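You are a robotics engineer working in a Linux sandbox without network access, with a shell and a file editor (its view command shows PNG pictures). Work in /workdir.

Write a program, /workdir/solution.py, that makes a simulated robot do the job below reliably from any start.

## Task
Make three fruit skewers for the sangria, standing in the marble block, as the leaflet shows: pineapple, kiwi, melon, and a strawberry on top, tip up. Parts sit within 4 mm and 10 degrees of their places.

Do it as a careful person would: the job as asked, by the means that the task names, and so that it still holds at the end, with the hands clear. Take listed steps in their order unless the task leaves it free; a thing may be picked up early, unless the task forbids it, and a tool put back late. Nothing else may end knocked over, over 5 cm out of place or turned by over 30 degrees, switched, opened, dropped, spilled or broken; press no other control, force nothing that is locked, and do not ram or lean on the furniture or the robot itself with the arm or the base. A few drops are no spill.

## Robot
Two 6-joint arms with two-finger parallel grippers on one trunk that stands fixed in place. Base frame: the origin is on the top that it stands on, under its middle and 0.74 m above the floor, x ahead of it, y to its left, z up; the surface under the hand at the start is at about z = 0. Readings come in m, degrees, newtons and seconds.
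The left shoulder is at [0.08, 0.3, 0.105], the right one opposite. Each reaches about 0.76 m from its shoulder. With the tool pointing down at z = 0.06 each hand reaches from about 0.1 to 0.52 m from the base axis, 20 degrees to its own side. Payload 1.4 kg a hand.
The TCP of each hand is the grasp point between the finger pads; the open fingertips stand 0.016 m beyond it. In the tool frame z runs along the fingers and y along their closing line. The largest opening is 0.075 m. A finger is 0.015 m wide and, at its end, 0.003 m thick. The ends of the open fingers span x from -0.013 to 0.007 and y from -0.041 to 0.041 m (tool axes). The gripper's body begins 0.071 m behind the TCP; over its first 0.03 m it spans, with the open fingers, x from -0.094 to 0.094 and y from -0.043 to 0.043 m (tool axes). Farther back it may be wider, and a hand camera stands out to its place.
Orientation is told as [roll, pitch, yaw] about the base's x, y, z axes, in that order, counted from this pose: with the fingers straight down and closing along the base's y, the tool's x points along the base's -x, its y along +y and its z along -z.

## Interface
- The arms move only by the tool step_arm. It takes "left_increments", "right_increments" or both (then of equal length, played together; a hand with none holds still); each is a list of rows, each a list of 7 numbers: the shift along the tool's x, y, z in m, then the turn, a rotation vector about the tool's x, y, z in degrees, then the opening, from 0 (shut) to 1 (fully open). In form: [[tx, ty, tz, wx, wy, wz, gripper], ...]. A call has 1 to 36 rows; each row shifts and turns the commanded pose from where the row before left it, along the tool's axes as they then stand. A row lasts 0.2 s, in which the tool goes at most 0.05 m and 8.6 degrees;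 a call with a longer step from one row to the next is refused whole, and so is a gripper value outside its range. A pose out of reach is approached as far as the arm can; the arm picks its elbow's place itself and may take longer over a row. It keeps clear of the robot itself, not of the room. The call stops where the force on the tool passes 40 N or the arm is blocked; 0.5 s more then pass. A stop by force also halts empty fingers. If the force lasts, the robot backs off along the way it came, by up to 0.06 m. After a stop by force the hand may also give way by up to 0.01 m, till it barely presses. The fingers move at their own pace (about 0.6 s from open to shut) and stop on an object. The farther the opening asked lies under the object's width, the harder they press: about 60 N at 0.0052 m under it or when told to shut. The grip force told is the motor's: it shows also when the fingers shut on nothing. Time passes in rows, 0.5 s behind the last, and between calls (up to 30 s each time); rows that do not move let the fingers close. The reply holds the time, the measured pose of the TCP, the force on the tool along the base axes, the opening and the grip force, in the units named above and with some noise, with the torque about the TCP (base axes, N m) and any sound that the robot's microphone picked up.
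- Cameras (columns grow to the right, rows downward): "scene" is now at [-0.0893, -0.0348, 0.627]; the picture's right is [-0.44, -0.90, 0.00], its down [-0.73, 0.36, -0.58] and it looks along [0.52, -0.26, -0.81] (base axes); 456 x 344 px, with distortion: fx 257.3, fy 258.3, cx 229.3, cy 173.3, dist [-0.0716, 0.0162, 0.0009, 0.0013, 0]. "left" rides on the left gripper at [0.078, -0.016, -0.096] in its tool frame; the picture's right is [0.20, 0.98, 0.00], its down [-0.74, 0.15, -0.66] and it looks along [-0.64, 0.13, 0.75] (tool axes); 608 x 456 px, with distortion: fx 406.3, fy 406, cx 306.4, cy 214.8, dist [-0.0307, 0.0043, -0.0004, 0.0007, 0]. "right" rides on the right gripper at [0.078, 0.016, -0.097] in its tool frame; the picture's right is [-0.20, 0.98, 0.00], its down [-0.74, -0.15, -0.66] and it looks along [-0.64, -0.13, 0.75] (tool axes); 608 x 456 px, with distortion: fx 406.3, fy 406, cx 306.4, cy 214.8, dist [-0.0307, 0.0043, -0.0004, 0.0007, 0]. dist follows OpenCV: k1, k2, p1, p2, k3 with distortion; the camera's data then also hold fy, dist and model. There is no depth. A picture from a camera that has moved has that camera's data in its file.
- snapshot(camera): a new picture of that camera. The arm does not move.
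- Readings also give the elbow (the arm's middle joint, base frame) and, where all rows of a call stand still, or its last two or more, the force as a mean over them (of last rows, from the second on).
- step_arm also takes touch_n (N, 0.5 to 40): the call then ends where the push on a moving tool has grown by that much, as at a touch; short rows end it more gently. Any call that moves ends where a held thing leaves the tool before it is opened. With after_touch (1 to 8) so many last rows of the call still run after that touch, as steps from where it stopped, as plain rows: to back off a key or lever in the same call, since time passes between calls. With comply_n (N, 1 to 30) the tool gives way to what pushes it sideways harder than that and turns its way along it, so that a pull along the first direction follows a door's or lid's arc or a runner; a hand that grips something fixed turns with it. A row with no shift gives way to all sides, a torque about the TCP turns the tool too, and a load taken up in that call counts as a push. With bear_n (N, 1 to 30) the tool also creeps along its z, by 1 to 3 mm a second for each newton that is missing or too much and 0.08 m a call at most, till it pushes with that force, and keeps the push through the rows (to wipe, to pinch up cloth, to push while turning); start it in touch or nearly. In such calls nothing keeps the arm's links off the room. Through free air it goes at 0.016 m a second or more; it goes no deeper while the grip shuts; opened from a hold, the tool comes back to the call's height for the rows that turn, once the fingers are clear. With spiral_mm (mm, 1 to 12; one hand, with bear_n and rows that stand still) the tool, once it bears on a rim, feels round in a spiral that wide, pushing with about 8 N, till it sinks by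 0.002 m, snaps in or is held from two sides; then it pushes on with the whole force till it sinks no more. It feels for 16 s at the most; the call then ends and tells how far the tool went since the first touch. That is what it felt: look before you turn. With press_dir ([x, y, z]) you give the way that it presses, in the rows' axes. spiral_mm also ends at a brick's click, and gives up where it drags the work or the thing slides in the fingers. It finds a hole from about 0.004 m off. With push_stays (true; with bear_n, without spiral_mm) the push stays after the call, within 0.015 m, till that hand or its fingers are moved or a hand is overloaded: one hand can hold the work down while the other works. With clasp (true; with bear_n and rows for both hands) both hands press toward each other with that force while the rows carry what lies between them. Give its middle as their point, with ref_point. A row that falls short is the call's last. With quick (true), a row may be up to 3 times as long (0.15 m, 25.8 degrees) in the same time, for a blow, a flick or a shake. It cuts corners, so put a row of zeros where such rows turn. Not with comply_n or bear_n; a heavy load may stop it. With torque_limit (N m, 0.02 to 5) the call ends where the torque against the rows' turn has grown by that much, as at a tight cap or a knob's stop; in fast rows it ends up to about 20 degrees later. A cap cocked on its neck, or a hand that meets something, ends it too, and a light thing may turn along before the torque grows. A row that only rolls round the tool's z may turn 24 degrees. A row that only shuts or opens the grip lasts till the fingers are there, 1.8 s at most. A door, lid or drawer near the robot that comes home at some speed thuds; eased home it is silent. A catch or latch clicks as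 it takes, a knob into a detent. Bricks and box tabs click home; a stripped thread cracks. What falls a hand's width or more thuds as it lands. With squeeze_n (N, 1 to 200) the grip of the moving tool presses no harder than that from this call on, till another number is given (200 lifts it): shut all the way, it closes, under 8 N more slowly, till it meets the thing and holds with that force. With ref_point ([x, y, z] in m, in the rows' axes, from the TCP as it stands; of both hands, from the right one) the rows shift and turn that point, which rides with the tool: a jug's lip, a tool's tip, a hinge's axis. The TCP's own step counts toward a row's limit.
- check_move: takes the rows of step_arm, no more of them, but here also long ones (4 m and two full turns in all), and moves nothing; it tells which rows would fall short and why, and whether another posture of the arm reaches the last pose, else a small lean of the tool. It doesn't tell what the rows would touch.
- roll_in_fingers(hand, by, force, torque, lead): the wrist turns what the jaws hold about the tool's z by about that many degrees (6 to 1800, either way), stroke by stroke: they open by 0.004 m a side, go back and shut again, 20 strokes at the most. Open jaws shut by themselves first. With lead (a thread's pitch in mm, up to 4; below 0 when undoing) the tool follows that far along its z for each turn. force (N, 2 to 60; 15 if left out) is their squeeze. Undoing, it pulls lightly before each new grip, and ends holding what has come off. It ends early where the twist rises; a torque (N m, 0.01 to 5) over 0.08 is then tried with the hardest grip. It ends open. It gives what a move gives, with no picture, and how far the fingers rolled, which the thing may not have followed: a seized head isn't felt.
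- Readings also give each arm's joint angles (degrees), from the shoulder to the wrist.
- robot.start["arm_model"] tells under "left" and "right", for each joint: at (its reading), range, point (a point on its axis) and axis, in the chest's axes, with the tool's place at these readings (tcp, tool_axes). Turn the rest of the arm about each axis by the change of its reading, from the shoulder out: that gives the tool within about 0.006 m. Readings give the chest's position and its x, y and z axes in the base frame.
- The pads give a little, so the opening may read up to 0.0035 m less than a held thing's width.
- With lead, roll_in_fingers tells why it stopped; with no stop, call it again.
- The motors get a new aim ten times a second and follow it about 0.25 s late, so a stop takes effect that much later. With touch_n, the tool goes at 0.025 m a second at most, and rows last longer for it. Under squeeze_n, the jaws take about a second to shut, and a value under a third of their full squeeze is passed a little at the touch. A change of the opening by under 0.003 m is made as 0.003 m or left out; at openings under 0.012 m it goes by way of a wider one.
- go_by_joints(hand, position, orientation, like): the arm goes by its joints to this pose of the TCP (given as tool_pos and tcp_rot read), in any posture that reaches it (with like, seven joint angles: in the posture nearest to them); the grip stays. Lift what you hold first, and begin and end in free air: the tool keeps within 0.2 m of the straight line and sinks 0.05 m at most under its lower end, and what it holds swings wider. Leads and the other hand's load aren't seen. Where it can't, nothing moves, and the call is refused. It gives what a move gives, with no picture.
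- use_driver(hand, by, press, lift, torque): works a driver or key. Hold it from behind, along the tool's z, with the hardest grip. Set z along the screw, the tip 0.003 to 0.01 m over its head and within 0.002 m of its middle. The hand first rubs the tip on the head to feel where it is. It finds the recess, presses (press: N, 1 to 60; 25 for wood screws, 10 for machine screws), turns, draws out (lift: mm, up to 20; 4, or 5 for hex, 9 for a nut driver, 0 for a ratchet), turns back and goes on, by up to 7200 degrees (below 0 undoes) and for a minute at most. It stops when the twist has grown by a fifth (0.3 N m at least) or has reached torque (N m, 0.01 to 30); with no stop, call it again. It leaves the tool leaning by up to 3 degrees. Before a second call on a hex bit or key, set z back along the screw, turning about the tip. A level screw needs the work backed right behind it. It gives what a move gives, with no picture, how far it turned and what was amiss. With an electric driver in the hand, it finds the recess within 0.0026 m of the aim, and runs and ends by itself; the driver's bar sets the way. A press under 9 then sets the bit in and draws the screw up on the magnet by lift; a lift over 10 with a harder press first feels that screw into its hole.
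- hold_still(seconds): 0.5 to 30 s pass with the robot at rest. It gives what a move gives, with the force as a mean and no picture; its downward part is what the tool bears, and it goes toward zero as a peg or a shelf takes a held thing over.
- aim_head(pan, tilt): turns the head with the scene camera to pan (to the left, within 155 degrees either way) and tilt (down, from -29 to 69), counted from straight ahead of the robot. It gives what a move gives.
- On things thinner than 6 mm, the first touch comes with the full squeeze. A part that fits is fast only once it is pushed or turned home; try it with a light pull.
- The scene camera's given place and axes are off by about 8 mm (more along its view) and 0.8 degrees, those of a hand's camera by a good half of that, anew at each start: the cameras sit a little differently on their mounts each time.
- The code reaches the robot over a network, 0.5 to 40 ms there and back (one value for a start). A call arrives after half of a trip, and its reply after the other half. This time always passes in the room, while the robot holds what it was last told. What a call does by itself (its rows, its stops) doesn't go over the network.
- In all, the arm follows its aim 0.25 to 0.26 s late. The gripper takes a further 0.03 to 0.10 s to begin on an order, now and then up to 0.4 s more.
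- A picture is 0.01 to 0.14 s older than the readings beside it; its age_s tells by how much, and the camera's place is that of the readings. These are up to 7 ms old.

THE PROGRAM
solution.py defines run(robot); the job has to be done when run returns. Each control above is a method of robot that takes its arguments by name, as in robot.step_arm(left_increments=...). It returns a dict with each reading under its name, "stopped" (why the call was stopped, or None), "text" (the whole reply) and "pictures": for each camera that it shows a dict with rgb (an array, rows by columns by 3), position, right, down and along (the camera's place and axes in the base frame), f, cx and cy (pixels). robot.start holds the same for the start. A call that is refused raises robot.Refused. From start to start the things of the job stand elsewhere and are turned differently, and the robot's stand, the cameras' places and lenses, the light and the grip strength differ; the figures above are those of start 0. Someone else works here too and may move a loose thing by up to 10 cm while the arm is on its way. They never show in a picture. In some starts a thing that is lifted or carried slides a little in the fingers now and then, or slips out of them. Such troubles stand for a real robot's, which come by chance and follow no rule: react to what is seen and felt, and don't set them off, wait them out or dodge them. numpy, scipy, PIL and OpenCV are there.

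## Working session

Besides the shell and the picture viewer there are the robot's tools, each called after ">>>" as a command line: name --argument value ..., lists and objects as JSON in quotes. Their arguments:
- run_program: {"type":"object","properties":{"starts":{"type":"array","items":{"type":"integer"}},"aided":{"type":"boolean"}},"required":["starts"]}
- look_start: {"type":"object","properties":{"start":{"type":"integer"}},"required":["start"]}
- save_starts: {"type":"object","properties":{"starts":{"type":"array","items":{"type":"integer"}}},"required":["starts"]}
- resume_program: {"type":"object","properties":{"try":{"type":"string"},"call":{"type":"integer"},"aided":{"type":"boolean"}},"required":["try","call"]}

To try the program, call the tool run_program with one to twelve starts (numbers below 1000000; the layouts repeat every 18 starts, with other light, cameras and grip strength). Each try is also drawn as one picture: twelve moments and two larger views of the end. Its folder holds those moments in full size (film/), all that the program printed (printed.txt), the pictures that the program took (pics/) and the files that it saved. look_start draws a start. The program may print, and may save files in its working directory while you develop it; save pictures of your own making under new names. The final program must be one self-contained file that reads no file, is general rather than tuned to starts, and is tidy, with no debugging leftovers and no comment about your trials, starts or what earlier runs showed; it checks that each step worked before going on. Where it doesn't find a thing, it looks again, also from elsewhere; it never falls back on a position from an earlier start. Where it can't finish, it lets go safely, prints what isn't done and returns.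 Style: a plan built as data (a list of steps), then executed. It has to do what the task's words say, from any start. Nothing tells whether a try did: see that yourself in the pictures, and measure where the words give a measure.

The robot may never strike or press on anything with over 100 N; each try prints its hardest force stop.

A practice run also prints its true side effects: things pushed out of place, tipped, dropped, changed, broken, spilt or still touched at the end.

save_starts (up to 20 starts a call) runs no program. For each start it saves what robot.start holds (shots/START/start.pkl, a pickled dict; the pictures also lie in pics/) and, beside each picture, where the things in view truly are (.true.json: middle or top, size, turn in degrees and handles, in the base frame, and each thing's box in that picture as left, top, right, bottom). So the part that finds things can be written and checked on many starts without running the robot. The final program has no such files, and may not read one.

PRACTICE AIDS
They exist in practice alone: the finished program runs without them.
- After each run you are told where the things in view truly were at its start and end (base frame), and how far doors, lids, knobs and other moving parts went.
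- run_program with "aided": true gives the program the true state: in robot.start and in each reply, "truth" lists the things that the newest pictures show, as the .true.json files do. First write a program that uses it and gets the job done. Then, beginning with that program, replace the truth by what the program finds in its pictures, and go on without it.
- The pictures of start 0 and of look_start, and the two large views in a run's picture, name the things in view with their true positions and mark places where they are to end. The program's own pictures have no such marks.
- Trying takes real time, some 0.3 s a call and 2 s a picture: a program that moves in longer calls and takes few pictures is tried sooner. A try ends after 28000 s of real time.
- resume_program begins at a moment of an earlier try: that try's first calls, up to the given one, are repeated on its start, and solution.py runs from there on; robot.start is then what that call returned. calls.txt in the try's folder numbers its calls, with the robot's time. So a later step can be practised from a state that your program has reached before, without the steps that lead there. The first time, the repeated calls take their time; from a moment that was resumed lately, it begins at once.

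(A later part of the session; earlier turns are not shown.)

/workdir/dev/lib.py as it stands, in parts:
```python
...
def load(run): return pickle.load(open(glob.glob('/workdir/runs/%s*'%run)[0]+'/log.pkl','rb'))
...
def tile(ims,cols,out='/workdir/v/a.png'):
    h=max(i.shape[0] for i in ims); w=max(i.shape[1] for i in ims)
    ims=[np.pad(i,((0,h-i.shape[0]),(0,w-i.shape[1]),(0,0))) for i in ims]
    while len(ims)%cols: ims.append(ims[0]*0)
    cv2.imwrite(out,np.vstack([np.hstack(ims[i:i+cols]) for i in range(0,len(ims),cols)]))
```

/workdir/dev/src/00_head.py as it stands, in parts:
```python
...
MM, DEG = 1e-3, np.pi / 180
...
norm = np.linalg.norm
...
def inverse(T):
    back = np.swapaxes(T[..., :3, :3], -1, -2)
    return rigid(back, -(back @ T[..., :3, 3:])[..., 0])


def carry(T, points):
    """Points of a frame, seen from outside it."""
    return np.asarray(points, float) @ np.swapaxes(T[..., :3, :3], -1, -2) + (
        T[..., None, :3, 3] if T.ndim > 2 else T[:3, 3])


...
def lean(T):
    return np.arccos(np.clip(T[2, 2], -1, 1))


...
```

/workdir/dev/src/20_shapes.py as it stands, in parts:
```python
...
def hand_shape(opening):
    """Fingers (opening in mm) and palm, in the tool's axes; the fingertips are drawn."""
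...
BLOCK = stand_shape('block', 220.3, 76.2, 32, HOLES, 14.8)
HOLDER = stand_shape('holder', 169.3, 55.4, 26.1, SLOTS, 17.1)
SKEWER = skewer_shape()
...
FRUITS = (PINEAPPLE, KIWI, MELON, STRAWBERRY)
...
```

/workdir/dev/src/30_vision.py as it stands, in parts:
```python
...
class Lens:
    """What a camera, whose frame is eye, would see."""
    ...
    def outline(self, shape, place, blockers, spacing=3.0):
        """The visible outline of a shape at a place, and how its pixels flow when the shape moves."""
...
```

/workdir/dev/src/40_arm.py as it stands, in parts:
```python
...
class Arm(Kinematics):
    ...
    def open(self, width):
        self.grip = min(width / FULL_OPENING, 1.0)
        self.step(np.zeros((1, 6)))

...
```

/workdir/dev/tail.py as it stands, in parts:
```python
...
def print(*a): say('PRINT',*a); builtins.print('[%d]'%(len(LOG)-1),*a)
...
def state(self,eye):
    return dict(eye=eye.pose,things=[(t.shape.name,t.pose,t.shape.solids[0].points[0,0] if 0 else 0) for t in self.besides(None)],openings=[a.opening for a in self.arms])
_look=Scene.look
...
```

```bash
cd /workdir && cut -c1-230 runs/013_start8/log.txt | sed -n 141,300p; cat dev/sheet.py; cat dev/mock.py; nproc
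```

```text
199 choose pineapple hole 1 right at [ 192. -519.    5.] tilt 3 t=386s
202   move r 3 legs to [-72. -27. 134.  47.  72. -30.] [ 156. -496.   89.] off [-0.2  0.   1. ] F [-1.0, -3.3, 2.6]
203   look r bl hid| pi 1.00/98 p0.5 c2 | ki 1.00/78 p0.8 c2 | me 0.97/57 p0.2 c0 X| st 0.88/56 p0.6 c1 | ki 0.97/70 p0.9 c1 |
204   move r 1 legs to [-65. -15. 142.  25.  74. -25.] [ 187. -515.   25.] off [ 0.9  0.3 -0. ] F [-1.4, 0.1, 2.3]
204 settle 0 calls, left [ 0.2 -0.3 -0.1]
206 shut 28.2 mm 2.6 N
207   move r 1 legs to [-66. -19. 134.  37.  74. -25.] [ 187. -516.   68.] off [-0.4  0.2  1.4] F [-0.9, -0.6, -3.0]
208   move r 1 legs to [-47. -26. 122.  84.  58. -88.] [ 201. -374.  137.] off [-0.6  1.2 -0.2] F [-2.1, -0.4, -3.8]
209   look r pi 0.89/84 p0.8 c0 | sk 0.91/124 c3 | bl 0.99/253 c4 | sk 0.84/174 c0 | sk 0.88/83 c12 | pi 0.99/71 p0.9 c0 | ho 0.89/129 c6 |
210   move r 2 legs to [-18. -24. 107.  79.  64. -51.] [ 254. -321.  200.] off [-0.6  2.2  0.2] F [0.6, -2.6, 2.2]
211   look r pi 0.90/87 p0.8 c3 | sk 0.96/91 c6 | bl hid| sk 0.93/111 c1 | ho 0.99/232 c5 | st 0.94/48 p0.8 c0 | me 1.00/43 p0.6 c2 |
223 settle 12 calls, left [-0.   0.7  0.2]
224   look r pi 0.94/90 p0.8 c0 | sk 0.96/92 c3 | bl hid| sk 0.93/124 c9 | ho 0.98/234 c5 | st 0.88/45 p0.8 c1 | me 0.91/39 p0.6 c1 |
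225   move r 1 legs to [-18. -25. 111.  75.  64. -50.] [ 254. -320.  182.] off [ 0.3  0.9 -0.1] F [0.7, -4.2, 2.2]
226   look r pi 0.89/85 p0.8 c0 | sk 1.00/94 c4 | bl hid| sk 0.90/123 c2 | pi 0.98/55 p0.7 c2 | ho 0.98/229 c4 | st 0.88/45 p0.8 c1 |
227   move r 1 legs to [-18. -28. 133.  56.  64. -50.] [ 255. -320.   94.] off [-0.1  1.6 -0.9] F [1.1, -1.2, 1.9]
229   move r 1 legs to [-26. -29. 125.  69.  62. -58.] [ 238. -338.  133.] off [-0.6  2.1 -0.5] F [1.0, 1.9, -3.5]
230   move r 1 legs to [-37. -36. 125.  80.  67. -63.] [ 182. -354.  139.] off [-0.8 -0.2 -0.6] F [1.7, -0.3, 1.4]
231   look r sk 0.92/125 c4 | bl 0.99/270 c4 | pi 0.96/67 p0.8 c1 | sk 0.87/141 c14 | sk 0.85/40 c2 | pi 1.00/58 p0.9 c2 | ho 0.92/110 c5 |
232   move r 3 legs to [ 46. -21. 120.  60.  89.   6.] [ 204. -140.  133.] off [ 0.5 -0.7 -1.8] F [1.1, -2.8, -0.4]
233   look r bl hid| st 0.90/54 p0.8 c1 | me 1.00/47 p0.7 c1 | me 0.93/43 p0.6 c1 | ki hid|
233   discover pi 1.00/67 p1.0 c0 | [('pi', [336.0, -116.0])]
233 choose pineapple hole 0 right at [ 336. -116.    5.] tilt 3 t=471s
235   move r 1 legs to [ 42.  -9. 122.  40. 106.  37.] [ 292. -121.   91.] off [ 1.6  1.6 -1.4] F [-1.6, 0.6, 0.9]
236   look r bl hid| pi 0.99/95 p1.0 c3 | st 0.94/59 p0.7 c5 | me 1.00/69 p0.6 c1 | me 0.93/41 p0.5 c1 | ki 0.83/35 p0.9 c1 |
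237   move r 1 legs to [ 37.   2. 128.  22. 104.  33.] [ 331. -118.   27.] off [-0.2  0.7 -2.3] F [-0.5, 0.4, 2.0]
240 settle 3 calls, left [-0.1  0.4 -0.6]
242 shut 28.2 mm 3.9 N
243   move r 1 legs to [ 37.  -2. 121.  34. 104.  34.] [ 330. -118.   69.] off [0.4 0.4 0.7] F [-0.2, 0.3, -2.8]
244   move r 1 legs to [ 50. -55. 129.  83. 109.  45.] [ 133. -253.  144.] off [-0.3  0.2  0. ] F [0.6, 1.7, 1.8]
245   look r pi 0.89/87 p0.7 c0 | sk 0.91/125 c7 | bl 0.83/180 c3 | sk 0.91/49 c5 | pi 0.94/59 p0.6 c1 | sk 0.98/79 c13 | pi 0.94/50 p0.6 c3 |
246   move r 2 legs to [  0. -35. 112.  81.  68. -37.] [ 204. -265.  200.] off [0.4 1.  0.2] F [0.0, 1.1, 2.4]
247   look r pi 0.92/97 p0.8 c3 | sk 0.96/91 c3 | bl hid| sk 0.83/97 c5 | ho 0.99/139 c3 | st 0.94/31 p0.8 c1 | me 0.94/34 p0.6 c0 |
250 settle 3 calls, left [-0.1 -0.  -0.3]
251   look r pi 0.91/96 p0.8 c1 | sk 0.95/89 c3 | bl 1.00/17 c0 | sk 0.88/114 c8 | ho 0.99/136 c5 | st hid| me 0.87/27 p0.6 c1 |
252   move r 1 legs to [  1. -37. 116.  78.  69. -36.] [ 204. -264.  182.] off [0.7 0.1 0.5] F [1.7, -1.8, 2.3]
253   look r pi 0.81/79 p0.7 c19 | sk 1.00/93 c2 | bl 0.95/20 c1 | sk 0.84/118 c4 | ho 0.98/138 c4 | st hid| me 0.95/21 p0.6 c1 |
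254   move r 1 legs to [  1. -41. 128.  70.  70. -35.] [ 204. -265.  141.] off [-0.   1.4  0.1] F [0.9, -0.7, 2.6]
256   move r 1 legs to [  5. -36. 116.  75.  71. -31.] [ 214. -256.  184.] off [-0.8 -0.2  0.5] F [-0.3, -2.2, -3.2]
257   move r 2 legs to [-24. -45. 130.  84.  66. -61.] [ 157. -309.  132.] off [-0.5  0.9 -1.1] F [0.7, 0.0, 2.2]
258   look r sk 0.82/124 c15 | bl 0.99/248 c19 | pi 0.94/72 p0.9 c1 | sk 0.87/61 c1 | pi 0.99/75 p0.9 c4 | sk 0.87/135 c5 | pi 0.94/73 p0.8 c4 |
258 choose kiwi hole 2 right at [449. -39.   5.] tilt 2 t=535s
260   move r 3 legs to [36. 25. 81. 50. 98. 25.] [416. -49.  98.] off [ 0.   2.4 -4.6] F [3.0, 2.6, 2.1]
261   look r bl hid| ki 0.99/107 p1.0 c11 | me 1.00/84 p0.5 c2 |
262   move r 1 legs to [34. 34. 84. 39. 97. 24.] [445. -39.  30.] off [ 0.  -0.3 -5.4] F [-0.1, 0.9, 1.6]
263 settle 1 calls, left [ 0.4  0.3 -0.5]
265 shut 38.4 mm 2.5 N
266   move r 1 legs to [34. 31. 78. 46. 98. 23.] [444. -41.  64.] off [0.  0.9 4.9] F [-0.4, -1.3, -3.4]
268   move r 3 legs to [-32. -34. 117.  74.  76. -26.] [ 203. -369.  172.] off [0.3 0.7 0.5] F [1.8, 0.8, 2.3]
269   look r ki 0.96/103 p0.7 c0 | sk 0.84/43 c2 | bl 0.99/85 c1 | sk 0.80/103 c0 | pi 0.99/82 p0.8 c0 | pi 0.97/33 p1.0 c3 | ki 0.98/84 p0.7 c1 |
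270   move r 1 legs to [-16. -14. 100.  68.  90.   3.] [ 304. -368.  199.] off [0.5 0.6 1.3] F [-4.2, -0.9, -2.7]
271   look r ki 0.98/105 p0.6 c0 | sk 0.99/89 c3 | bl hid| ki 0.99/69 p0.9 c3 | ho 1.00/223 c1 | st 0.97/63 p0.7 c1 |
273 settle 2 calls, left [-0.2  0.3 -0.1]
274   look r ki 1.00/107 p0.6 c0 | sk 0.91/82 c1 | bl hid| ki 0.99/80 p0.9 c0 | ho 1.00/232 c3 | st 0.97/62 p0.7 c1 |
275   move r 1 legs to [-16. -15. 105.  64.  90.   3.] [ 304. -367.  182.] off [0.1 0.1 0.2] F [3.1, -1.6, 2.5]
276   look r ki 0.99/106 p0.6 c0 | sk 0.97/87 c2 | bl hid| ki 0.95/78 p0.9 c1 | ho 1.00/245 c8 | st 0.98/65 p0.7 c1 |
277   move r 1 legs to [-16. -16. 125.  45.  89.   3.] [ 306. -367.   98.] off [-1.   0.5 -0.1] F [1.3, -0.6, 1.6]
279   move r 1 legs to [-16. -17. 116.  56.  89.   3.] [ 300. -366.  142.] off [-1.5 -0.4  0.3] F [0.5, -1.6, -2.7]
280   move r 2 legs to [-51. -38. 124.  74.  64. -48.] [ 184. -388.  151.] off [-1.4  1.3 -0.1] F [4.1, -1.1, 3.5]
281   look r sk 0.91/96 c4 | bl 0.99/126 c2 | ki 0.97/64 p0.9 c4 | pi 0.87/34 p0.8 c2 | sk 0.91/85 c0 | pi 0.95/73 p0.9 c0 | pi 0.91/30 p1.0 c5 |
281 choose kiwi hole 1 right at [ 263. -510.    5.] tilt 3 t=602s
283   move r 1 legs to [-50. -21. 131.  39.  83.  -8.] [ 230. -484.   90.] off [-0.5 -0.1  0.2] F [0.6, 0.5, 2.4]
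284   look r bl hid| ki 0.96/101 p0.6 c4 | me 1.00/80 p0.3 c0 | ki 1.00/79 p0.9 c4 | st 1.00/68 p0.6 c0 | st 0.91/58 p0.6 c1 |
285   move r 1 legs to [-49.  -8. 137.  20.  84.  -7.] [ 259. -507.   25.] off [-1.6 -1.3 -0.2] F [-0.5, -0.6, 2.4]
285 settle 0 calls, left [-0.5 -0.4 -0.1]
287 shut 37.2 mm 4.9 N
288   move r 1 legs to [-48. -12. 130.  31.  84.  -6.] [ 259. -506.   67.] off [-0.  -0.7  1.2] F [-1.0, 0.9, -3.0]
289   move r 1 legs to [-47. -40. 132.  75.  56. -65.] [ 189. -354.  122.] off [-0.3 -0.   0.2] F [0.7, -1.2, 0.8]
290   look r ki 0.98/101 p1.0 c3 | sk 0.91/100 c3 | bl 1.00/222 c5 | sk 0.96/167 c17 | pi 0.98/89 p0.9 c4 | pi 1.00/34 p0.9 c1 | sk 0.93/28 c3 |
291   move r 2 legs to [ -5. -30. 111.  69.  89.   4.] [ 252. -314.  198.] off [0.1 0.  1.2] F [3.0, -2.3, 4.9]
292   look r ki 0.95/97 p0.7 c2 | sk 0.97/89 c1 | bl 0.95/21 c0 | sk 0.92/88 c1 | ki 0.93/76 p0.6 c4 | pi 0.97/33 p0.7 c4 | ki 0.97/74 p0.7 c0 |
297 settle 5 calls, left [0.2 0.  0.9]
298   look r ki 0.93/95 p0.7 c0 | sk 0.98/89 c0 | bl 1.00/37 c0 | sk 0.91/78 c1 | ki 0.93/76 p0.6 c2 | pi 0.97/34 p0.7 c3 | ki 0.96/73 p0.7 c0 |
299   move r 1 legs to [ -5. -32. 116.  66.  89.   4.] [ 251. -313.  180.] off [ 0.6 -0.9  1.1] F [0.8, -1.9, 1.6]
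300   look r ki 0.92/95 p0.7 c0 | sk 0.98/90 c3 | bl 1.00/38 c0 | sk 0.91/69 c0 | ki 0.95/78 p0.5 c0 | pi 0.94/34 p0.8 c2 | ki 0.99/75 p0.6 c0 |
301   move r 1 legs to [ -5. -35. 129.  56.  89.   4.] [ 252. -313.  131.] off [-0.1  0.1  0.2] F [1.7, -0.9, 3.0]
303   move r 1 legs to [ -5. -30. 117.  63.  89.   3.] [ 266. -315.  174.] off [-1.4 -0.6 -0.1] F [-0.9, -0.3, -1.6]
304   move r 2 legs to [-29. -41. 122.  81.  73. -38.] [ 172. -339.  158.] off [-0.1  0.4  1. ] F [1.0, 1.8, 2.1]
305   look r sk 0.85/90 c12 | bl 0.98/194 c2 | ki 0.99/75 p0.9 c0 | sk 0.86/99 c10 | pi 0.98/80 p0.9 c2 | pi 0.97/34 p0.8 c0 | sk 0.89/17 c0 |
305 choose kiwi hole 0 right at [ 334. -502.    5.] tilt 3 t=665s
307   move r 1 legs to [-47.  -6. 119.  42.  70. -34.] [ 291. -498.   91.] off [ 0.3 -0.3 -1.5] F [-2.0, 3.8, -2.3]
308   look r bl hid| ki 1.00/105 p0.9 c2 | st 0.96/87 p0.5 c0 | st 0.94/80 p0.7 c0 |
309   move r 1 legs to [-42.   5. 124.  25.  72. -29.] [ 330. -500.   27.] off [-1.8 -1.7 -1.7] F [0.8, -0.9, 2.9]
310 settle 1 calls, left [ 0.1 -0.5 -0.2]
312 shut 36.9 mm 12.4 N
313   move r 1 legs to [-42.   1. 117.  35.  73. -29.] [ 329. -501.   67.] off [-0.7 -0.9  2.9] F [0.7, -0.3, -2.8]
315   move r 3 legs to [ 60. -61. 132.  86. 111.  47.] [ 117. -261.  135.] off [ 0.5 -0.4 -0.7] F [-1.6, 2.0, 2.9]
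316   look r ki 0.76/78 p0.9 c6 | sk 0.71/69 c9 | bl 0.15/31 c8 bl? 0.19/37 c2 bl? 0.08/11 c46 X| pi 0.11/3 p0.1 c3 X| sk 0.44/16 c2 X| ki 0.62/32 p0.7 c2 X| pi 0.15/5 p0.1 c0 X|
317   move r 3 legs to [-22. -44. 124.  86.  69. -52.] [ 157. -312.  153.] off [-0.3  0.3 -1.6] F [-2.2, -3.8, 1.2]
318   look r ki 0.79/81 p1.0 c1 | sk 0.84/69 c6 | bl 0.99/260 c8 | pi 0.98/54 p0.9 c1 | sk 0.84/36 c0 | ki 1.00/61 p0.9 c0 | pi 0.94/34 p0.9 c0 |
319   move r 2 legs to [ 20. -37. 112.  79.  99.  22.] [ 198. -259.  202.] off [ 0.4 -0.3  0.1] F [2.0, -3.6, 2.3]
320   look r ki 0.79/81 p0.9 c0 | sk 0.94/83 c2 | bl 0.97/72 c0 | sk 0.93/87 c2 | ki 0.89/74 p0.6 c0 | pi 0.91/31 p0.6 c0 | sk 0.92/77 c2 |
321 settle 1 calls, left [ 0.1 -0.2  0.9]
322   look r ki 0.85/87 p0.9 c4 | sk 0.93/83 c1 | bl 0.98/88 c0 | sk 0.93/87 c1 | ki 0.92/76 p0.6 c0 | pi 1.00/34 p0.6 c0 | sk 0.92/76 c3 |
323   move r 1 legs to [ 21. -39. 117.  76.  99.  22.] [ 204. -258.  190.] off [-5.7 -1.3 -4.8] F [-0.4, -0.1, 6.5]
324   look r ki 0.78/80 p0.9 c1 | sk 0.98/87 c8 | bl 0.94/68 c1 | sk 0.96/99 c0 | ki 0.94/81 p0.6 c0 | pi 0.97/36 p0.7 c0 | sk 0.91/80 c2 |
325   move r 1 legs to [ 21. -35. 110.  81.  99.  22.] [ 200. -259.  205.] off [-1.  -0.7  0.8] F [-0.8, -1.1, -3.5]
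325 PRINT kiwi 3: the kiwi did not go on
326   move r 2 legs to [ 38. -43. 124.  83. 100.  41.] [ 139. -242.  151.] off [-0.7  0.1  0. ] F [-1.6, 2.0, 1.5]
327   look r ki 0.82/84 p0.9 c6 | sk 0.87/73 c1 | bl 0.98/183 c4 | pi 0.97/30 p0.9 c4 | sk hid| ki 0.96/24 p0.7 c3 | pi 0.95/18 p0.8 c0 |
328   move r 2 legs to [ 20. -37. 112.  79.  99.  22.] [ 198. -260.  203.] off [-0.3  0.2  0.1] F [-1.1, 1.9, 0.8]
329   look r ki 0.79/81 p0.9 c1 | sk 0.93/81 c5 | bl 0.96/76 c2 | sk 0.96/88 c4 | ki 0.90/76 p0.6 c1 | pi 0.97/33 p0.6 c1 | sk 0.91/74 c5 |
334 settle 5 calls, left [-0.2 -0.2 -0.8]
335   look r ki 0.84/87 p0.9 c2 | sk 0.92/81 c1 | bl 0.98/87 c0 | sk 0.95/87 c1 | ki 0.92/76 p0.6 c0 | pi 0.97/33 p0.6 c1 | sk 0.94/78 c2 |
336   move r 1 legs to [ 21. -39. 117.  76.  99.  22.] [ 203. -258.  190.] off [-4.9 -1.6 -4.5] F [0.0, 1.6, 4.7]
337   look r ki 0.81/83 p0.9 c1 | sk 0.94/83 c35 sk? 0.97/85 c3 | bl 0.99/75 c3 | sk 0.92/92 c2 | ki 0.95/83 p0.6 c0 | pi 0.97/35 p0.7 c0 | sk 0.94/81 c3 |
338   move r 1 legs to [ 21. -35. 109.  81.  99.  22.] [ 201. -259.  208.] off [-1.7 -0.3  0.5] F [-0.1, -1.8, -3.7]
338 PRINT kiwi 3: the kiwi did not go on
339   move r 2 legs to [ 47. -49. 127.  84. 109.  54.] [ 138. -251.  145.] off [-0.5 -0.2  0.8] F [1.6, -1.1, 2.8]
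340   look r ki 0.82/84 p0.8 c1 | sk 0.90/74 c19 | bl 0.99/186 c3 | pi 0.95/40 p0.9 c5 | sk hid| ki 0.87/13 p0.8 c1 | pi 0.93/14 p0.9 c1 |
341   move r 2 legs to [ 23. -38. 112.  79. 100.  23.] [ 195. -259.  203.] off [1.1 1.1 0.1] F [0.1, 2.7, 2.4]
342   look r ki 0.78/80 p0.9 c1 | sk 0.89/79 c21 | bl 0.96/74 c1 | sk 0.95/89 c1 | ki 0.85/70 p0.6 c0 | pi 0.97/33 p0.6 c0 | sk 0.90/76 c1 |
345 settle 3 calls, left [-0.1  0.1  0. ]
346   look r ki 0.85/88 p0.9 c2 | sk 0.92/82 c9 | bl 0.97/86 c0 | sk 0.91/85 c1 | ki 0.91/75 p0.6 c0 | pi 0.97/33 p0.6 c0 | sk 0.89/72 c2 |
347   move r 1 legs to [ 21. -40. 117.  76.  99.  22.] [ 201. -258.  190.] off [-3.9 -0.8 -4.8] F [0.4, 2.7, 4.1]
348   look r ki 0.78/80 p0.9 c1 | sk 0.95/84 c10 | bl 0.96/74 c1 | sk 0.90/92 c0 | ki 0.91/78 p0.6 c0 | pi 0.97/35 p0.7 c0 | sk 0.93/81 c2 |
349   move r 1 legs to [ 22. -35. 109.  81. 100.  24.] [ 199. -258.  208.] off [-1.3 -0.4 -0.5] F [-0.3, -3.4, -3.5]
349 PRINT kiwi 3: the kiwi did not go on
350   move r 2 legs to [ 49. -52. 128.  86. 110.  53.] [ 131. -255.  147.] off [-1.9 -1.4 -1.5] F [-1.2, 1.5, 0.9]
351   look r ki 0.83/85 p0.8 c0 | sk 0.96/75 c3 | bl 0.99/182 c1 | pi 0.97/39 p1.0 c3 | sk hid| ki 0.88/14 p0.8 c1 | pi 0.94/15 p1.0 c1 |
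352   move r 2 legs to [ 22. -38. 112.  79.  99.  22.] [ 197. -258.  203.] off [-1.  -1.   0.4] F [-0.9, 2.3, 3.0]
353   look r ki 0.79/81 p0.9 c0 | sk 0.98/87 c25 sk? 0.99/87 c4 | bl 0.96/72 c6 | sk 0.94/89 c3 | ki 0.89/75 p0.6 c1 | pi 0.97/33 p0.6 c1 | sk 0.93/78 c4 |
357 settle 4 calls, left [-0.1 -0.3 -0.2]
358   look r ki 0.83/85 p0.9 c2 | sk 0.97/85 c1 | bl 0.95/84 c1 | sk 0.93/88 c0 | ki 0.90/75 p0.6 c0 | pi 0.97/33 p0.6 c0 | sk 0.92/76 c1 |
359   move r 1 legs to [ 20. -40. 117.  76.  98.  21.] [ 202. -258.  190.] off [-5.  -1.6 -4.4] F [0.3, 2.0, 4.9]
360   look r ki 0.79/81 p0.9 c0 | sk 0.94/84 c24 sk? 0.94/84 c2 | bl 0.97/74 c0 | sk 0.93/95 c0 | ki 0.95/82 p0.6 c0 | pi 0.95/35 p0.7 c0 | sk 0.92/80 c3 |
361   move r 1 legs to [ 21. -36. 110.  80.  99.  22.] [ 199. -259.  208.] off [-1.7 -0.5 -0.2] F [-0.3, -2.2, -3.7]
361 PRINT kiwi 3: the kiwi did not go on
362   move r 2 legs to [ 53. -52. 134.  80. 113.  56.] [ 141. -246.  124.] off [0.2 1.5 1. ] F [1.5, -0.6, 2.7]
363   look r ki 0.79/81 p0.8 c4 | sk 0.90/102 c2 | bl 0.99/189 c6 | pi 0.97/29 p0.9 c1 | sk 0.94/16 c4 | ki 0.95/19 p0.9 c2 | pi 0.95/19 p0.9 c4 |
364   move r 2 legs to [ 22. -38. 112.  79. 100.  23.] [ 196. -258.  203.] off [-0.   0.1  0. ] F [0.7, 0.2, 1.4]
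365   look r ki 0.80/82 p0.9 c2 | sk 0.93/82 c15 | bl 0.97/73 c0 | sk 0.93/87 c1 | ki 0.90/75 p0.6 c0 | pi 0.97/33 p0.6 c0 | sk 0.93/78 c2 |
369 settle 4 calls, left [ 0.1 -0.2 -0.5]
370   look r ki 0.84/87 p0.9 c1 | sk 0.90/78 c5 | bl 0.95/80 c2 | sk 0.96/90 c1 | ki 0.89/73 p0.6 c0 | pi 0.94/31 p0.6 c0 | sk 0.94/77 c2 |
371   move r 1 legs to [ 21. -40. 117.  76.  99.  22.] [ 201. -258.  190.] off [-4.2 -1.2 -4.4] F [0.5, 2.4, 4.0]
372   look r ki 0.83/85 p0.9 c1 | sk 0.98/86 c0 | bl 0.96/76 c0 | sk 0.90/92 c1 | ki 0.94/80 p0.6 c0 | pi 1.00/37 p0.7 c0 | sk 0.94/82 c2 |
373   move r 1 legs to [ 22. -36. 110.  81. 100.  23.] [ 197. -257.  208.] off [-1.  -1.4 -0.1] F [-1.5, -1.9, -4.5]
373 PRINT kiwi 3: the kiwi did not go on
373 PRINT Not done: kiwi 3
373 cpu 53.400850775 real 846.8186566829681
import sys,cv2,numpy as np,glob
def sheet(files,out,cols=3,scale=1.0):
    ims=[]
    for f in files:
        im=cv2.imread(f)
        if 'scene' not in f and 'film' not in f: im=im[::-1,::-1].copy()
        im=cv2.resize(im,(int(608*scale),int(456*scale)),interpolation=cv2.INTER_AREA if scale<1 else cv2.INTER_CUBIC)
        cv2.putText(im,f.split('/')[-1][:-4],(4,14),0,0.5,(0,255,255),1); ims.append(im)
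    while len(ims)%cols: ims.append(ims[0]*0)
    cv2.imwrite(out,np.vstack([np.hstack(ims[i:i+cols]) for i in range(0,len(ims),cols)]))
if __name__=='__main__':
    d=glob.glob('/workdir/runs/%s*'%sys.argv[1])[0]; cols=int(sys.argv[2]); sc=float(sys.argv[3])
    files=[]
    for a in sys.argv[4:]:
        if '-' in a:
            lo,hi=map(int,a.split('-'))
            files+=[f for f in sorted(glob.glob(d+'/pics/*.png'),key=lambda f:int(f.split('/')[-1].split('_')[0])) if lo<=int(f.split('/')[-1].split('_')[0])<=hi]
        else: files+=sorted(glob.glob(d+'/pics/%03d_*.png'%int(a)))
    sheet(files,'/workdir/v/a.png',cols,sc)
exec(open('/workdir/dev/lib.py').read())
import json
class Mock:
    Refused=ValueError
    def __init__(s,n):
        s.start=pickle.load(open(f'/workdir/shots/{n}/start.pkl','rb')); T={}
        for f in glob.glob(f'/workdir/shots/{n}/pics/*.true.json'):
            for t in json.load(open(f))['things']: T[(t['name'],tuple(t['centre']))]=t
        s.truth=list(T.values()); s.calls=s.pics=s.rows=0
def mstep(self,rows,**k):
    r=self.robot; r.calls+=1; r.rows+=len(rows)
    if self.grip==0: self.opening=self.want-1.2*MM
    else: self.opening=self.grip*FULL_OPENING
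    self.hand.shape=hand_shape(round(self.opening/MM,1))
def msend(self,commands):
    self.anchored=True; self.robot.calls+=1+len(commands)//36; self.robot.rows+=len(commands)
def mturn(self,t): self.robot.calls+=1; self.passed(self.q+t)
Arm.anchor=lambda s:setattr(s,"anchored",True); Arm.step=mstep; Arm.send=msend; Arm.turn_joints=mturn
def msurvey(self):
    for a in self.arms: self.park(a)
    if self.block: return
    T=self.robot.truth
    self.block=Thing(self.belief,BLOCK,tpose([t for t in T if NAMES.get(t['name']) is BLOCK][0]),ON_TABLE)
    c=np.array(sorted([t['centre'] for t in T if t['name']=='skewer'],key=lambda c:c[1]))
    self.holder=Thing(self.belief,HOLDER,pose(c[1]*(1,1,0),heading(c[2]-c[0])*UP),ON_TABLE)
    self.all=[(NAMES[t['name']],tpose(t)) for t in T if NAMES.get(t['name']) in FRUITS] if 0 else [(NAMES[t['name']],tpose(t)) for t in T if any(NAMES.get(t['name']) is f for f in FRUITS)]
    for sh in FRUITS:   # hidden ones: put a stand-in on a free grid place of the nearest plate
        while sum(a is sh for a,_ in self.all)<3:
            P=np.array([p[:3,3] for _,p in self.all]); D=cdist(P,P); cand=[P[a]+P[b]-P[c] for a in range(len(P)) for b in range(len(P)) for c in range(len(P)) if max(D[a,c],D[b,c])<.09 and .09<D[a,b]<.12]
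            cand=[c for c in cand if cdist([c],P).min()>.05]; self.all.append((sh,pose(cand[0])))
    self.hints=[(1,sh,p[:3,3]) for sh,p in self.all]; self.wall=max(t.pose[0,3] for t in self.things())+.03
def mlook(self,arm,*w):
    self.robot.pics+=1; self.picture=arm; d=arm.robot.start['pictures'][arm.side]; pic=Picture.__new__(Picture); pic.eye=arm.eye; pic.dist=np.array(d['dist']); pic.focal=np.array([d['f']]*2); pic.middle=np.array([d['cx'],d['cy']]); pic.size=np.array([608,456])
    others=[o for a in self.arms for o in(a.hand,a.load) if o]+self.things()
    for t in w[:1]:
        o=pic.outline(t.shape,t.pose,pic.blockers(t.shape,t.pose,[x for x in others if x is not t]))
        if len(o.pixels)<30: print('   little seen',t.shape.name,len(o.pixels))
    return []
def mdisc(self,arm):
    for sh,p in self.all[:]:
        v=carry(inverse(arm.eye.pose),p[:3,3])
        if abs(v[0]/v[2])<.7 and abs(v[1]/v[2])<.5 and norm(v)<.45: self.loose.append(Thing(self.belief,sh,p,ON_PLATE)); self.all=[x for x in self.all if x[1] is not p]
    self.wall=max(t.pose[0,3] for t in self.things())+.03
Job.unsure=lambda *a:False; Job.survey=msurvey; Job.look=mlook; Job.discover=mdisc
_take=Job.take; _open=Arm.open; V='-v' in sys.argv; NOTE=[]
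def mtake(self,arm,thing,tilt):
    arm.want=thing.shape.width; NOTE.append('%s%s%d'%(arm.side[0].upper(),thing.shape.name[:2],round(grasp_of(thing.shape).tilts[tilt]/DEG))); _take(self,arm,thing,tilt)
def mopen(self,w):
    if self.load: NOTE[-1]+='/%d'%(self.load.pose[2,3]/MM)
    _open(self,w)
Job.take=mtake; Arm.open=mopen
if __name__=='__main__':
  for n in [int(a) for a in sys.argv[1:] if a.isdigit()]:
    r=Mock(n); t0=time.time(); NOTE.clear(); run(r); print(n,'calls',r.calls,'pics',r.pics,'rows',r.rows,'%.0fs'%(time.time()-t0),' '.join(NOTE),flush=True)
2
```

```bash
cd /workdir && python3 dev/sheet.py 013 2 1.0 317 319 323 325; cat runs/013_start8/printed.txt | tail -40 | cut -c1-300
```

```text
[134] skewer 3: the skewer does not come to rest over its place
[151] skewer 3: the skewer does not come to rest over its place
[196] pineapple 2: the fingers missed the pineapple
[199] pineapple 2: the pineapple is not where it was thought to be
[325] kiwi 3: the kiwi did not go on
[338] kiwi 3: the kiwi did not go on
[349] kiwi 3: the kiwi did not go on
[361] kiwi 3: the kiwi did not go on
[373] kiwi 3: the kiwi did not go on
[373] Not done: kiwi 3Traceback (most recent call last):
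  File "/workdir/dev/sheet.py", line 19, in <module>
    sheet(files,'/workdir/v/a.png',cols,sc)
    ~~~~~^^^^^^^^^^^^^^^^^^^^^^^^^^^^^^^^^^
  File "/workdir/dev/sheet.py", line 10, in sheet
    cv2.imwrite(out,np.vstack([np.hstack(ims[i:i+cols]) for i in range(0,len(ims),cols)]))
                    ~~~~~~~~~^^^^^^^^^^^^^^^^^^^^^^^^^^^^^^^^^^^^^^^^^^^^^^^^^^^^^^^^^^^^
    return _nx.concatenate(arrs, 0, dtype=dtype, casting=casting)
           ~~~~~~~~~~~~~~~^^^^^^^^^^^^^^^^^^^^^^^^^^^^^^^^^^^^^^^
ValueError: need at least one array to concatenate
```

View /workdir/v/a.png

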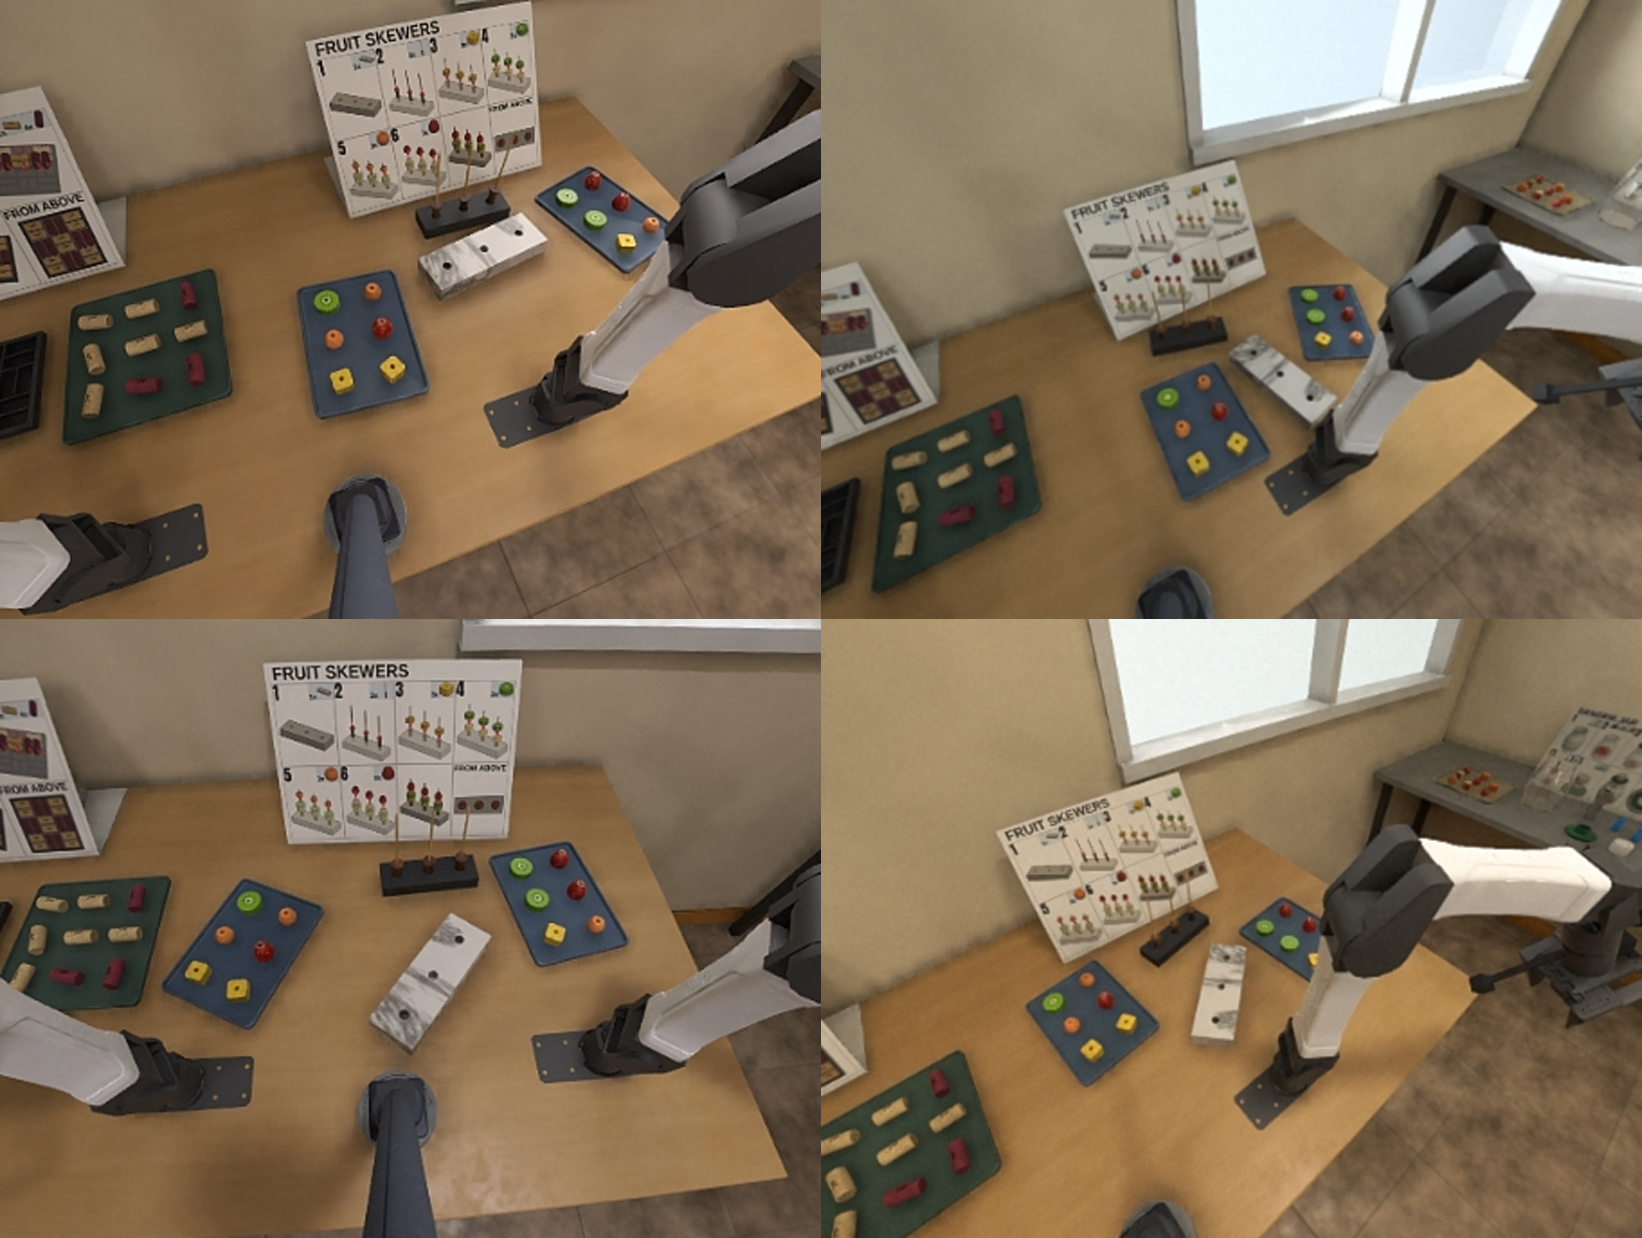

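```bash
cd /workdir && ls runs/013_start8/pics | head -20; ls runs/013_start8/pics | wc -l; ls runs/013_start8/pics | sort -n | tail -8; sed -n 310,330p runs/013_start8/calls.txt | cut -c1-200
```

```text
000_left.json
000_left.png
000_right.json
000_right.png
000_scene.json
000_scene.png
010_scene.json
010_scene.png
013_right.json
013_right.png
015_right.json
015_right.png
018_right.json
018_right.png
021_right.json
021_right.png
023_right.json
023_right.png
026_right.json
026_right.png
196
405_right.json
405_right.png
407_right.json
407_right.png
412_right.json
412_right.png
414_right.json
414_right.png
310 438.6 s step_arm
311 440.1 s step_arm
312 441.2 s step_arm
313 443.2 s step_arm
314 451.5 s step_arm
315 452.2 s step_arm
316 452.2 s snapshot
317 458.9 s step_arm
318 458.9 s snapshot
319 463.4 s step_arm
320 463.4 s snapshot
321 464.5 s step_arm
322 464.5 s snapshot
323 466.6 s step_arm
324 466.6 s snapshot
325 468.5 s step_arm
326 472.9 s step_arm
327 473.0 s snapshot
328 476.3 s step_arm
329 476.3 s snapshot
330 477.4 s step_arm
```

```bash
cd /workdir && cat > dev/pics.py <<'E'
import glob,pickle,cv2,numpy as np,sys
def rundir(r): return sorted(glob.glob('/workdir/runs/%s*'%r))[0]
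def picmap(r):
    d=rundir(r); L=pickle.load(open(d+'/log.pkl','rb'))
    files=sorted([f for f in glob.glob(d+'/pics/*.png') if not f.split('/')[-1].startswith('000')],key=lambda f:int(f.split('/')[-1].split('_')[0]))
    calls=[n for n,(c,k,o) in enumerate(L) if n and o['pictures'] for _ in o['pictures']]
    return dict(zip(calls[::-1],files[::-1])),L
E
cat > dev/sheet.py <<'E'
exec(open('/workdir/dev/lib.py').read()); exec(open('/workdir/dev/pics.py').read())
# sheet.py RUN cols scale [o] [cX0,Y0,X1,Y1] calls...
run,cols,sc=sys.argv[1],int(sys.argv[2]),float(sys.argv[3]); M,L=picmap(run); rest=sys.argv[4:]
S=pickle.load(open(rundir(run)+'/states.pkl','rb')) if 'o' in rest else {}
crop=[list(map(int,a[1:].split(','))) for a in rest if a[0]=='c']
calls=[]
for a in rest:
    if a[0].isdigit():
        lo,hi=map(int,(a.split('-')*2)[:2]); calls+=[n for n in sorted(M) if lo<=n<=hi]
SH={s.name:s for s in (BLOCK,HOLDER,SKEWER,*FRUITS)}
class E_: pass
ims=[]
for n in calls:
    im=cv2.imread(M[n]); cam=list(L[n][2]['pictures'])[0]; d=dict(L[n][2]['pictures'][cam],rgb=im)
    im=cv2.resize(im,None,fx=sc,fy=sc,interpolation=cv2.INTER_AREA if sc<1 else cv2.INTER_CUBIC)
    if n in S:
        e=E_(); e.pose=S[n]['eye']; lens=Lens(d,e); ops=iter(S[n]['openings'])
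        for name,P,_ in S[n]['things']:
            sh=hand_shape(round(next(ops)/MM,1)) if name=='hand' else SH[name]
            for p in lens.outline(sh,P,[],6).pixels: cv2.circle(im,tuple(int(round(v)) for v in ((p+.5)*sc-.5)*16),12,(255,255,0),-1,cv2.LINE_AA,4)
    if cam!='scene': im=im[::-1,::-1].copy()
    if crop: x0,y0,x1,y1=[int(v*sc) for v in crop[0]]; im=im[y0:y1,x0:x1].copy()
    cv2.putText(im,str(n),(4,14),0,0.5,(0,255,255),1); ims.append(im)
tile(ims,cols)
E
python3 dev/sheet.py 013 2 1.2 o 316 318 322 324
```

```text
(no output)
```

View /workdir/v/a.png

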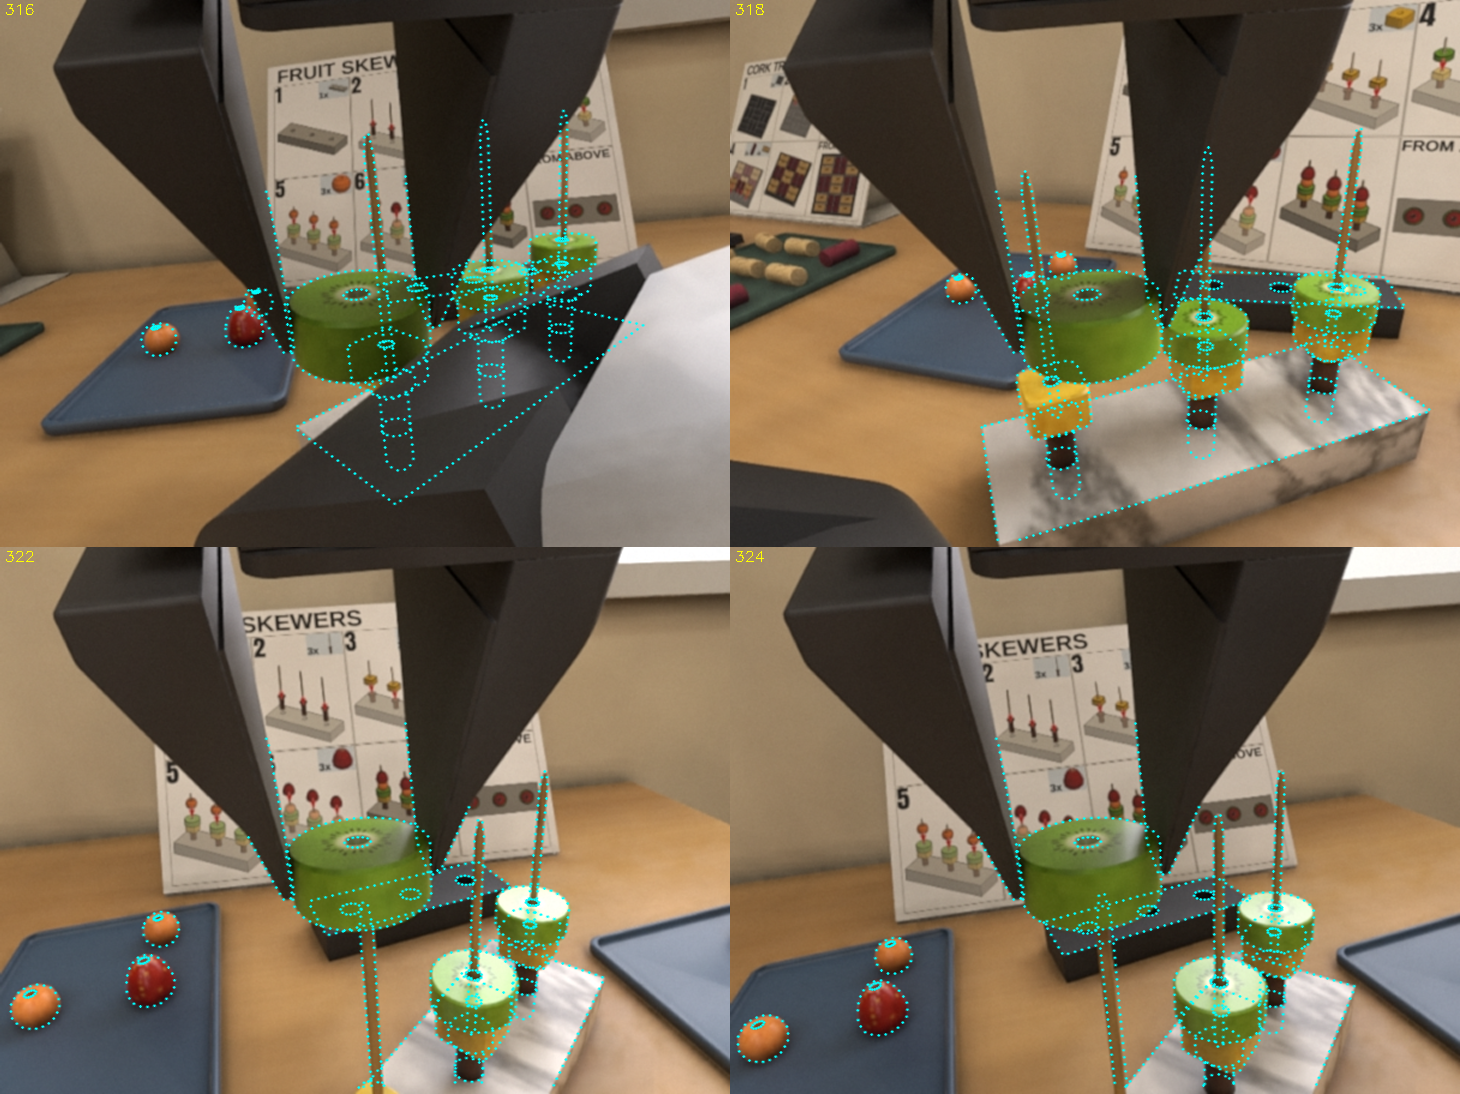

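```bash
cd /workdir && python3 dev/sheet.py 013 3 3 o c215,190,395,370 274 276 298 300 322 324; cat > dev/w1.py <<'E'
exec(open('/workdir/dev/lib.py').read()); exec(open('/workdir/dev/pics.py').read())
M,L=picmap('013'); S=pickle.load(open(rundir('013')+'/states.pkl','rb'))
for n in (269,271,274,276,290,292,298,300,316,318,320,322,324,335,337):
    T=S[n]['things']; hand=T[0][1]; load=T[1][1]; rel=inverse(hand)@load
    tr=[t for t in L[n][2]['truth'] if t['name']=='kiwi round']; c=carry(load,[0,0,.008])
    t=min(tr,key=lambda t:norm(t['centre']-c))
    sk=[P for nm,P,_ in T if nm=='skewer']; s=min(sk,key=lambda P:norm(P[:2,3]-c[:2])); ts=min([t for t in L[n][2]['truth'] if t['name']=='skewer'],key=lambda t:norm(t['centre']-carry(s,[0,0,.08])))
    print(n,'in hand',rel[:3,3]/MM,np.degrees(np.arctan2(rel[0,2],-rel[2,2])).round(1),'lean',np.degrees(lean(load)).round(1),'err',(c-t['centre'])/MM,np.array(t['size'])/MM,'sk err',(carry(s,[0,0,.08])-ts['centre'])/MM,np.array(ts['size'])/MM,s[:2,2]/DEG)
print(L[322][2]['truth'][0])
E
python3 dev/w1.py
```

```text
269 in hand [ 2.28 -0.15 20.67] -24.2 lean 1.3 err [-4.35 -0.12 -0.09] [40. 40. 16.] sk err [-6.68  0.16  0.05] [ 22.  22. 160.] [ 0.06 -0.01]
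271 in hand [ 2.21 -0.17 20.71] -24.1 lean 0.5 err [-4.79 -0.03 -1.02] [40. 40. 16.] sk err [-7.31  0.82  0.11] [ 22.  22. 160.] [-0.01  0.08]
274 in hand [ 2.2  -0.18 20.73] -24.1 lean 1.4 err [-4.54 -0.43 -0.47] [40. 40. 16.] sk err [-7.27  0.83  0.1 ] [ 22.  22. 160.] [-0.01  0.08]
276 in hand [ 2.22 -0.18 20.7 ] -24.1 lean 0.2 err [-5.42  0.34 -1.  ] [40. 40. 16.] sk err [-6.32  0.78  0.09] [ 22.  22. 160.] [-0.01  0.09]
290 in hand [ 3.15 -0.37 20.27] -28.9 lean 6.4 err [-4.99  0.91 -0.29] [40. 40. 16.] sk err [-6.74  0.12  0.05] [ 22.  22. 160.] [0.07 0.  ]
292 in hand [ 2.87 -0.39 20.59] -28.7 lean 0.5 err [-3.97  0.38 -0.79] [40. 40. 16.] sk err [-6.75  0.13  0.05] [ 22.  22. 160.] [ 0.07 -0.  ]
298 in hand [ 2.81 -0.4  20.67] -28.6 lean 0.8 err [-4.34  0.05 -1.52] [40. 40. 16.] sk err [-6.76  0.13  0.05] [ 22.  22. 160.] [ 0.07 -0.  ]
300 in hand [ 2.76 -0.41 20.73] -28.5 lean 0.2 err [-4.   -0.28 -0.74] [40. 40. 16.] sk err [-5.76  0.14  0.06] [ 22.  22. 160.] [0.07 0.  ]
316 in hand [ 1.67 -0.43 24.61] -27.4 lean 4.2 err [-0.7   1.28 -1.38] [40. 40. 16.] sk err [-7.03  0.49  0.14] [ 22.  22. 160.] [0.24 0.15]
318 in hand [ 1.89 -0.58 24.46] -27.5 lean 2.8 err [-1.46  2.12 -1.98] [40. 40. 16.] sk err [-7.03  0.49  0.12] [ 22.  22. 160.] [0.23 0.15]
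320 in hand [ 1.88 -0.64 24.56] -27.4 lean 0.4 err [-1.72  0.09 -2.02] [40. 40. 16.] sk err [-7.05  0.47  0.14] [ 22.  22. 160.] [0.21 0.13]
322 in hand [ 1.72 -0.68 24.86] -27.4 lean 1.8 err [-1.99 -0.81 -2.64] [40. 40. 16.] sk err [-7.05  0.45  0.14] [ 22.  22. 160.] [0.2  0.12]
324 in hand [ 1.65 -0.72 24.98] -27.3 lean 2.4 err [-2.14 -0.56 -2.42] [40. 40. 16.] sk err [-9.99  0.52  0.12] [ 22.  22. 160.] [0.23 0.15]
335 in hand [ 1.38 -0.78 25.39] -27.2 lean 1.9 err [-0.82 -0.83 -2.94] [40. 40. 16.] sk err [-6.    0.53  0.11] [ 22.  22. 160.] [0.21 0.13]
337 in hand [ 1.32 -0.8  25.48] -27.2 lean 1.8 err [-0.84  0.04 -2.55] [40. 40. 16.] sk err [-8.9   0.63  0.1 ] [ 22.  22. 160.] [0.25 0.87]
{'name': 'marble skewer block', 'centre': [0.266, -0.315, 0.016], 'size': [0.22, 0.076, 0.032], 'yaw': -47.0, 'tilt': 0, 'foot_top_z': [0.0, 0.032]}
```

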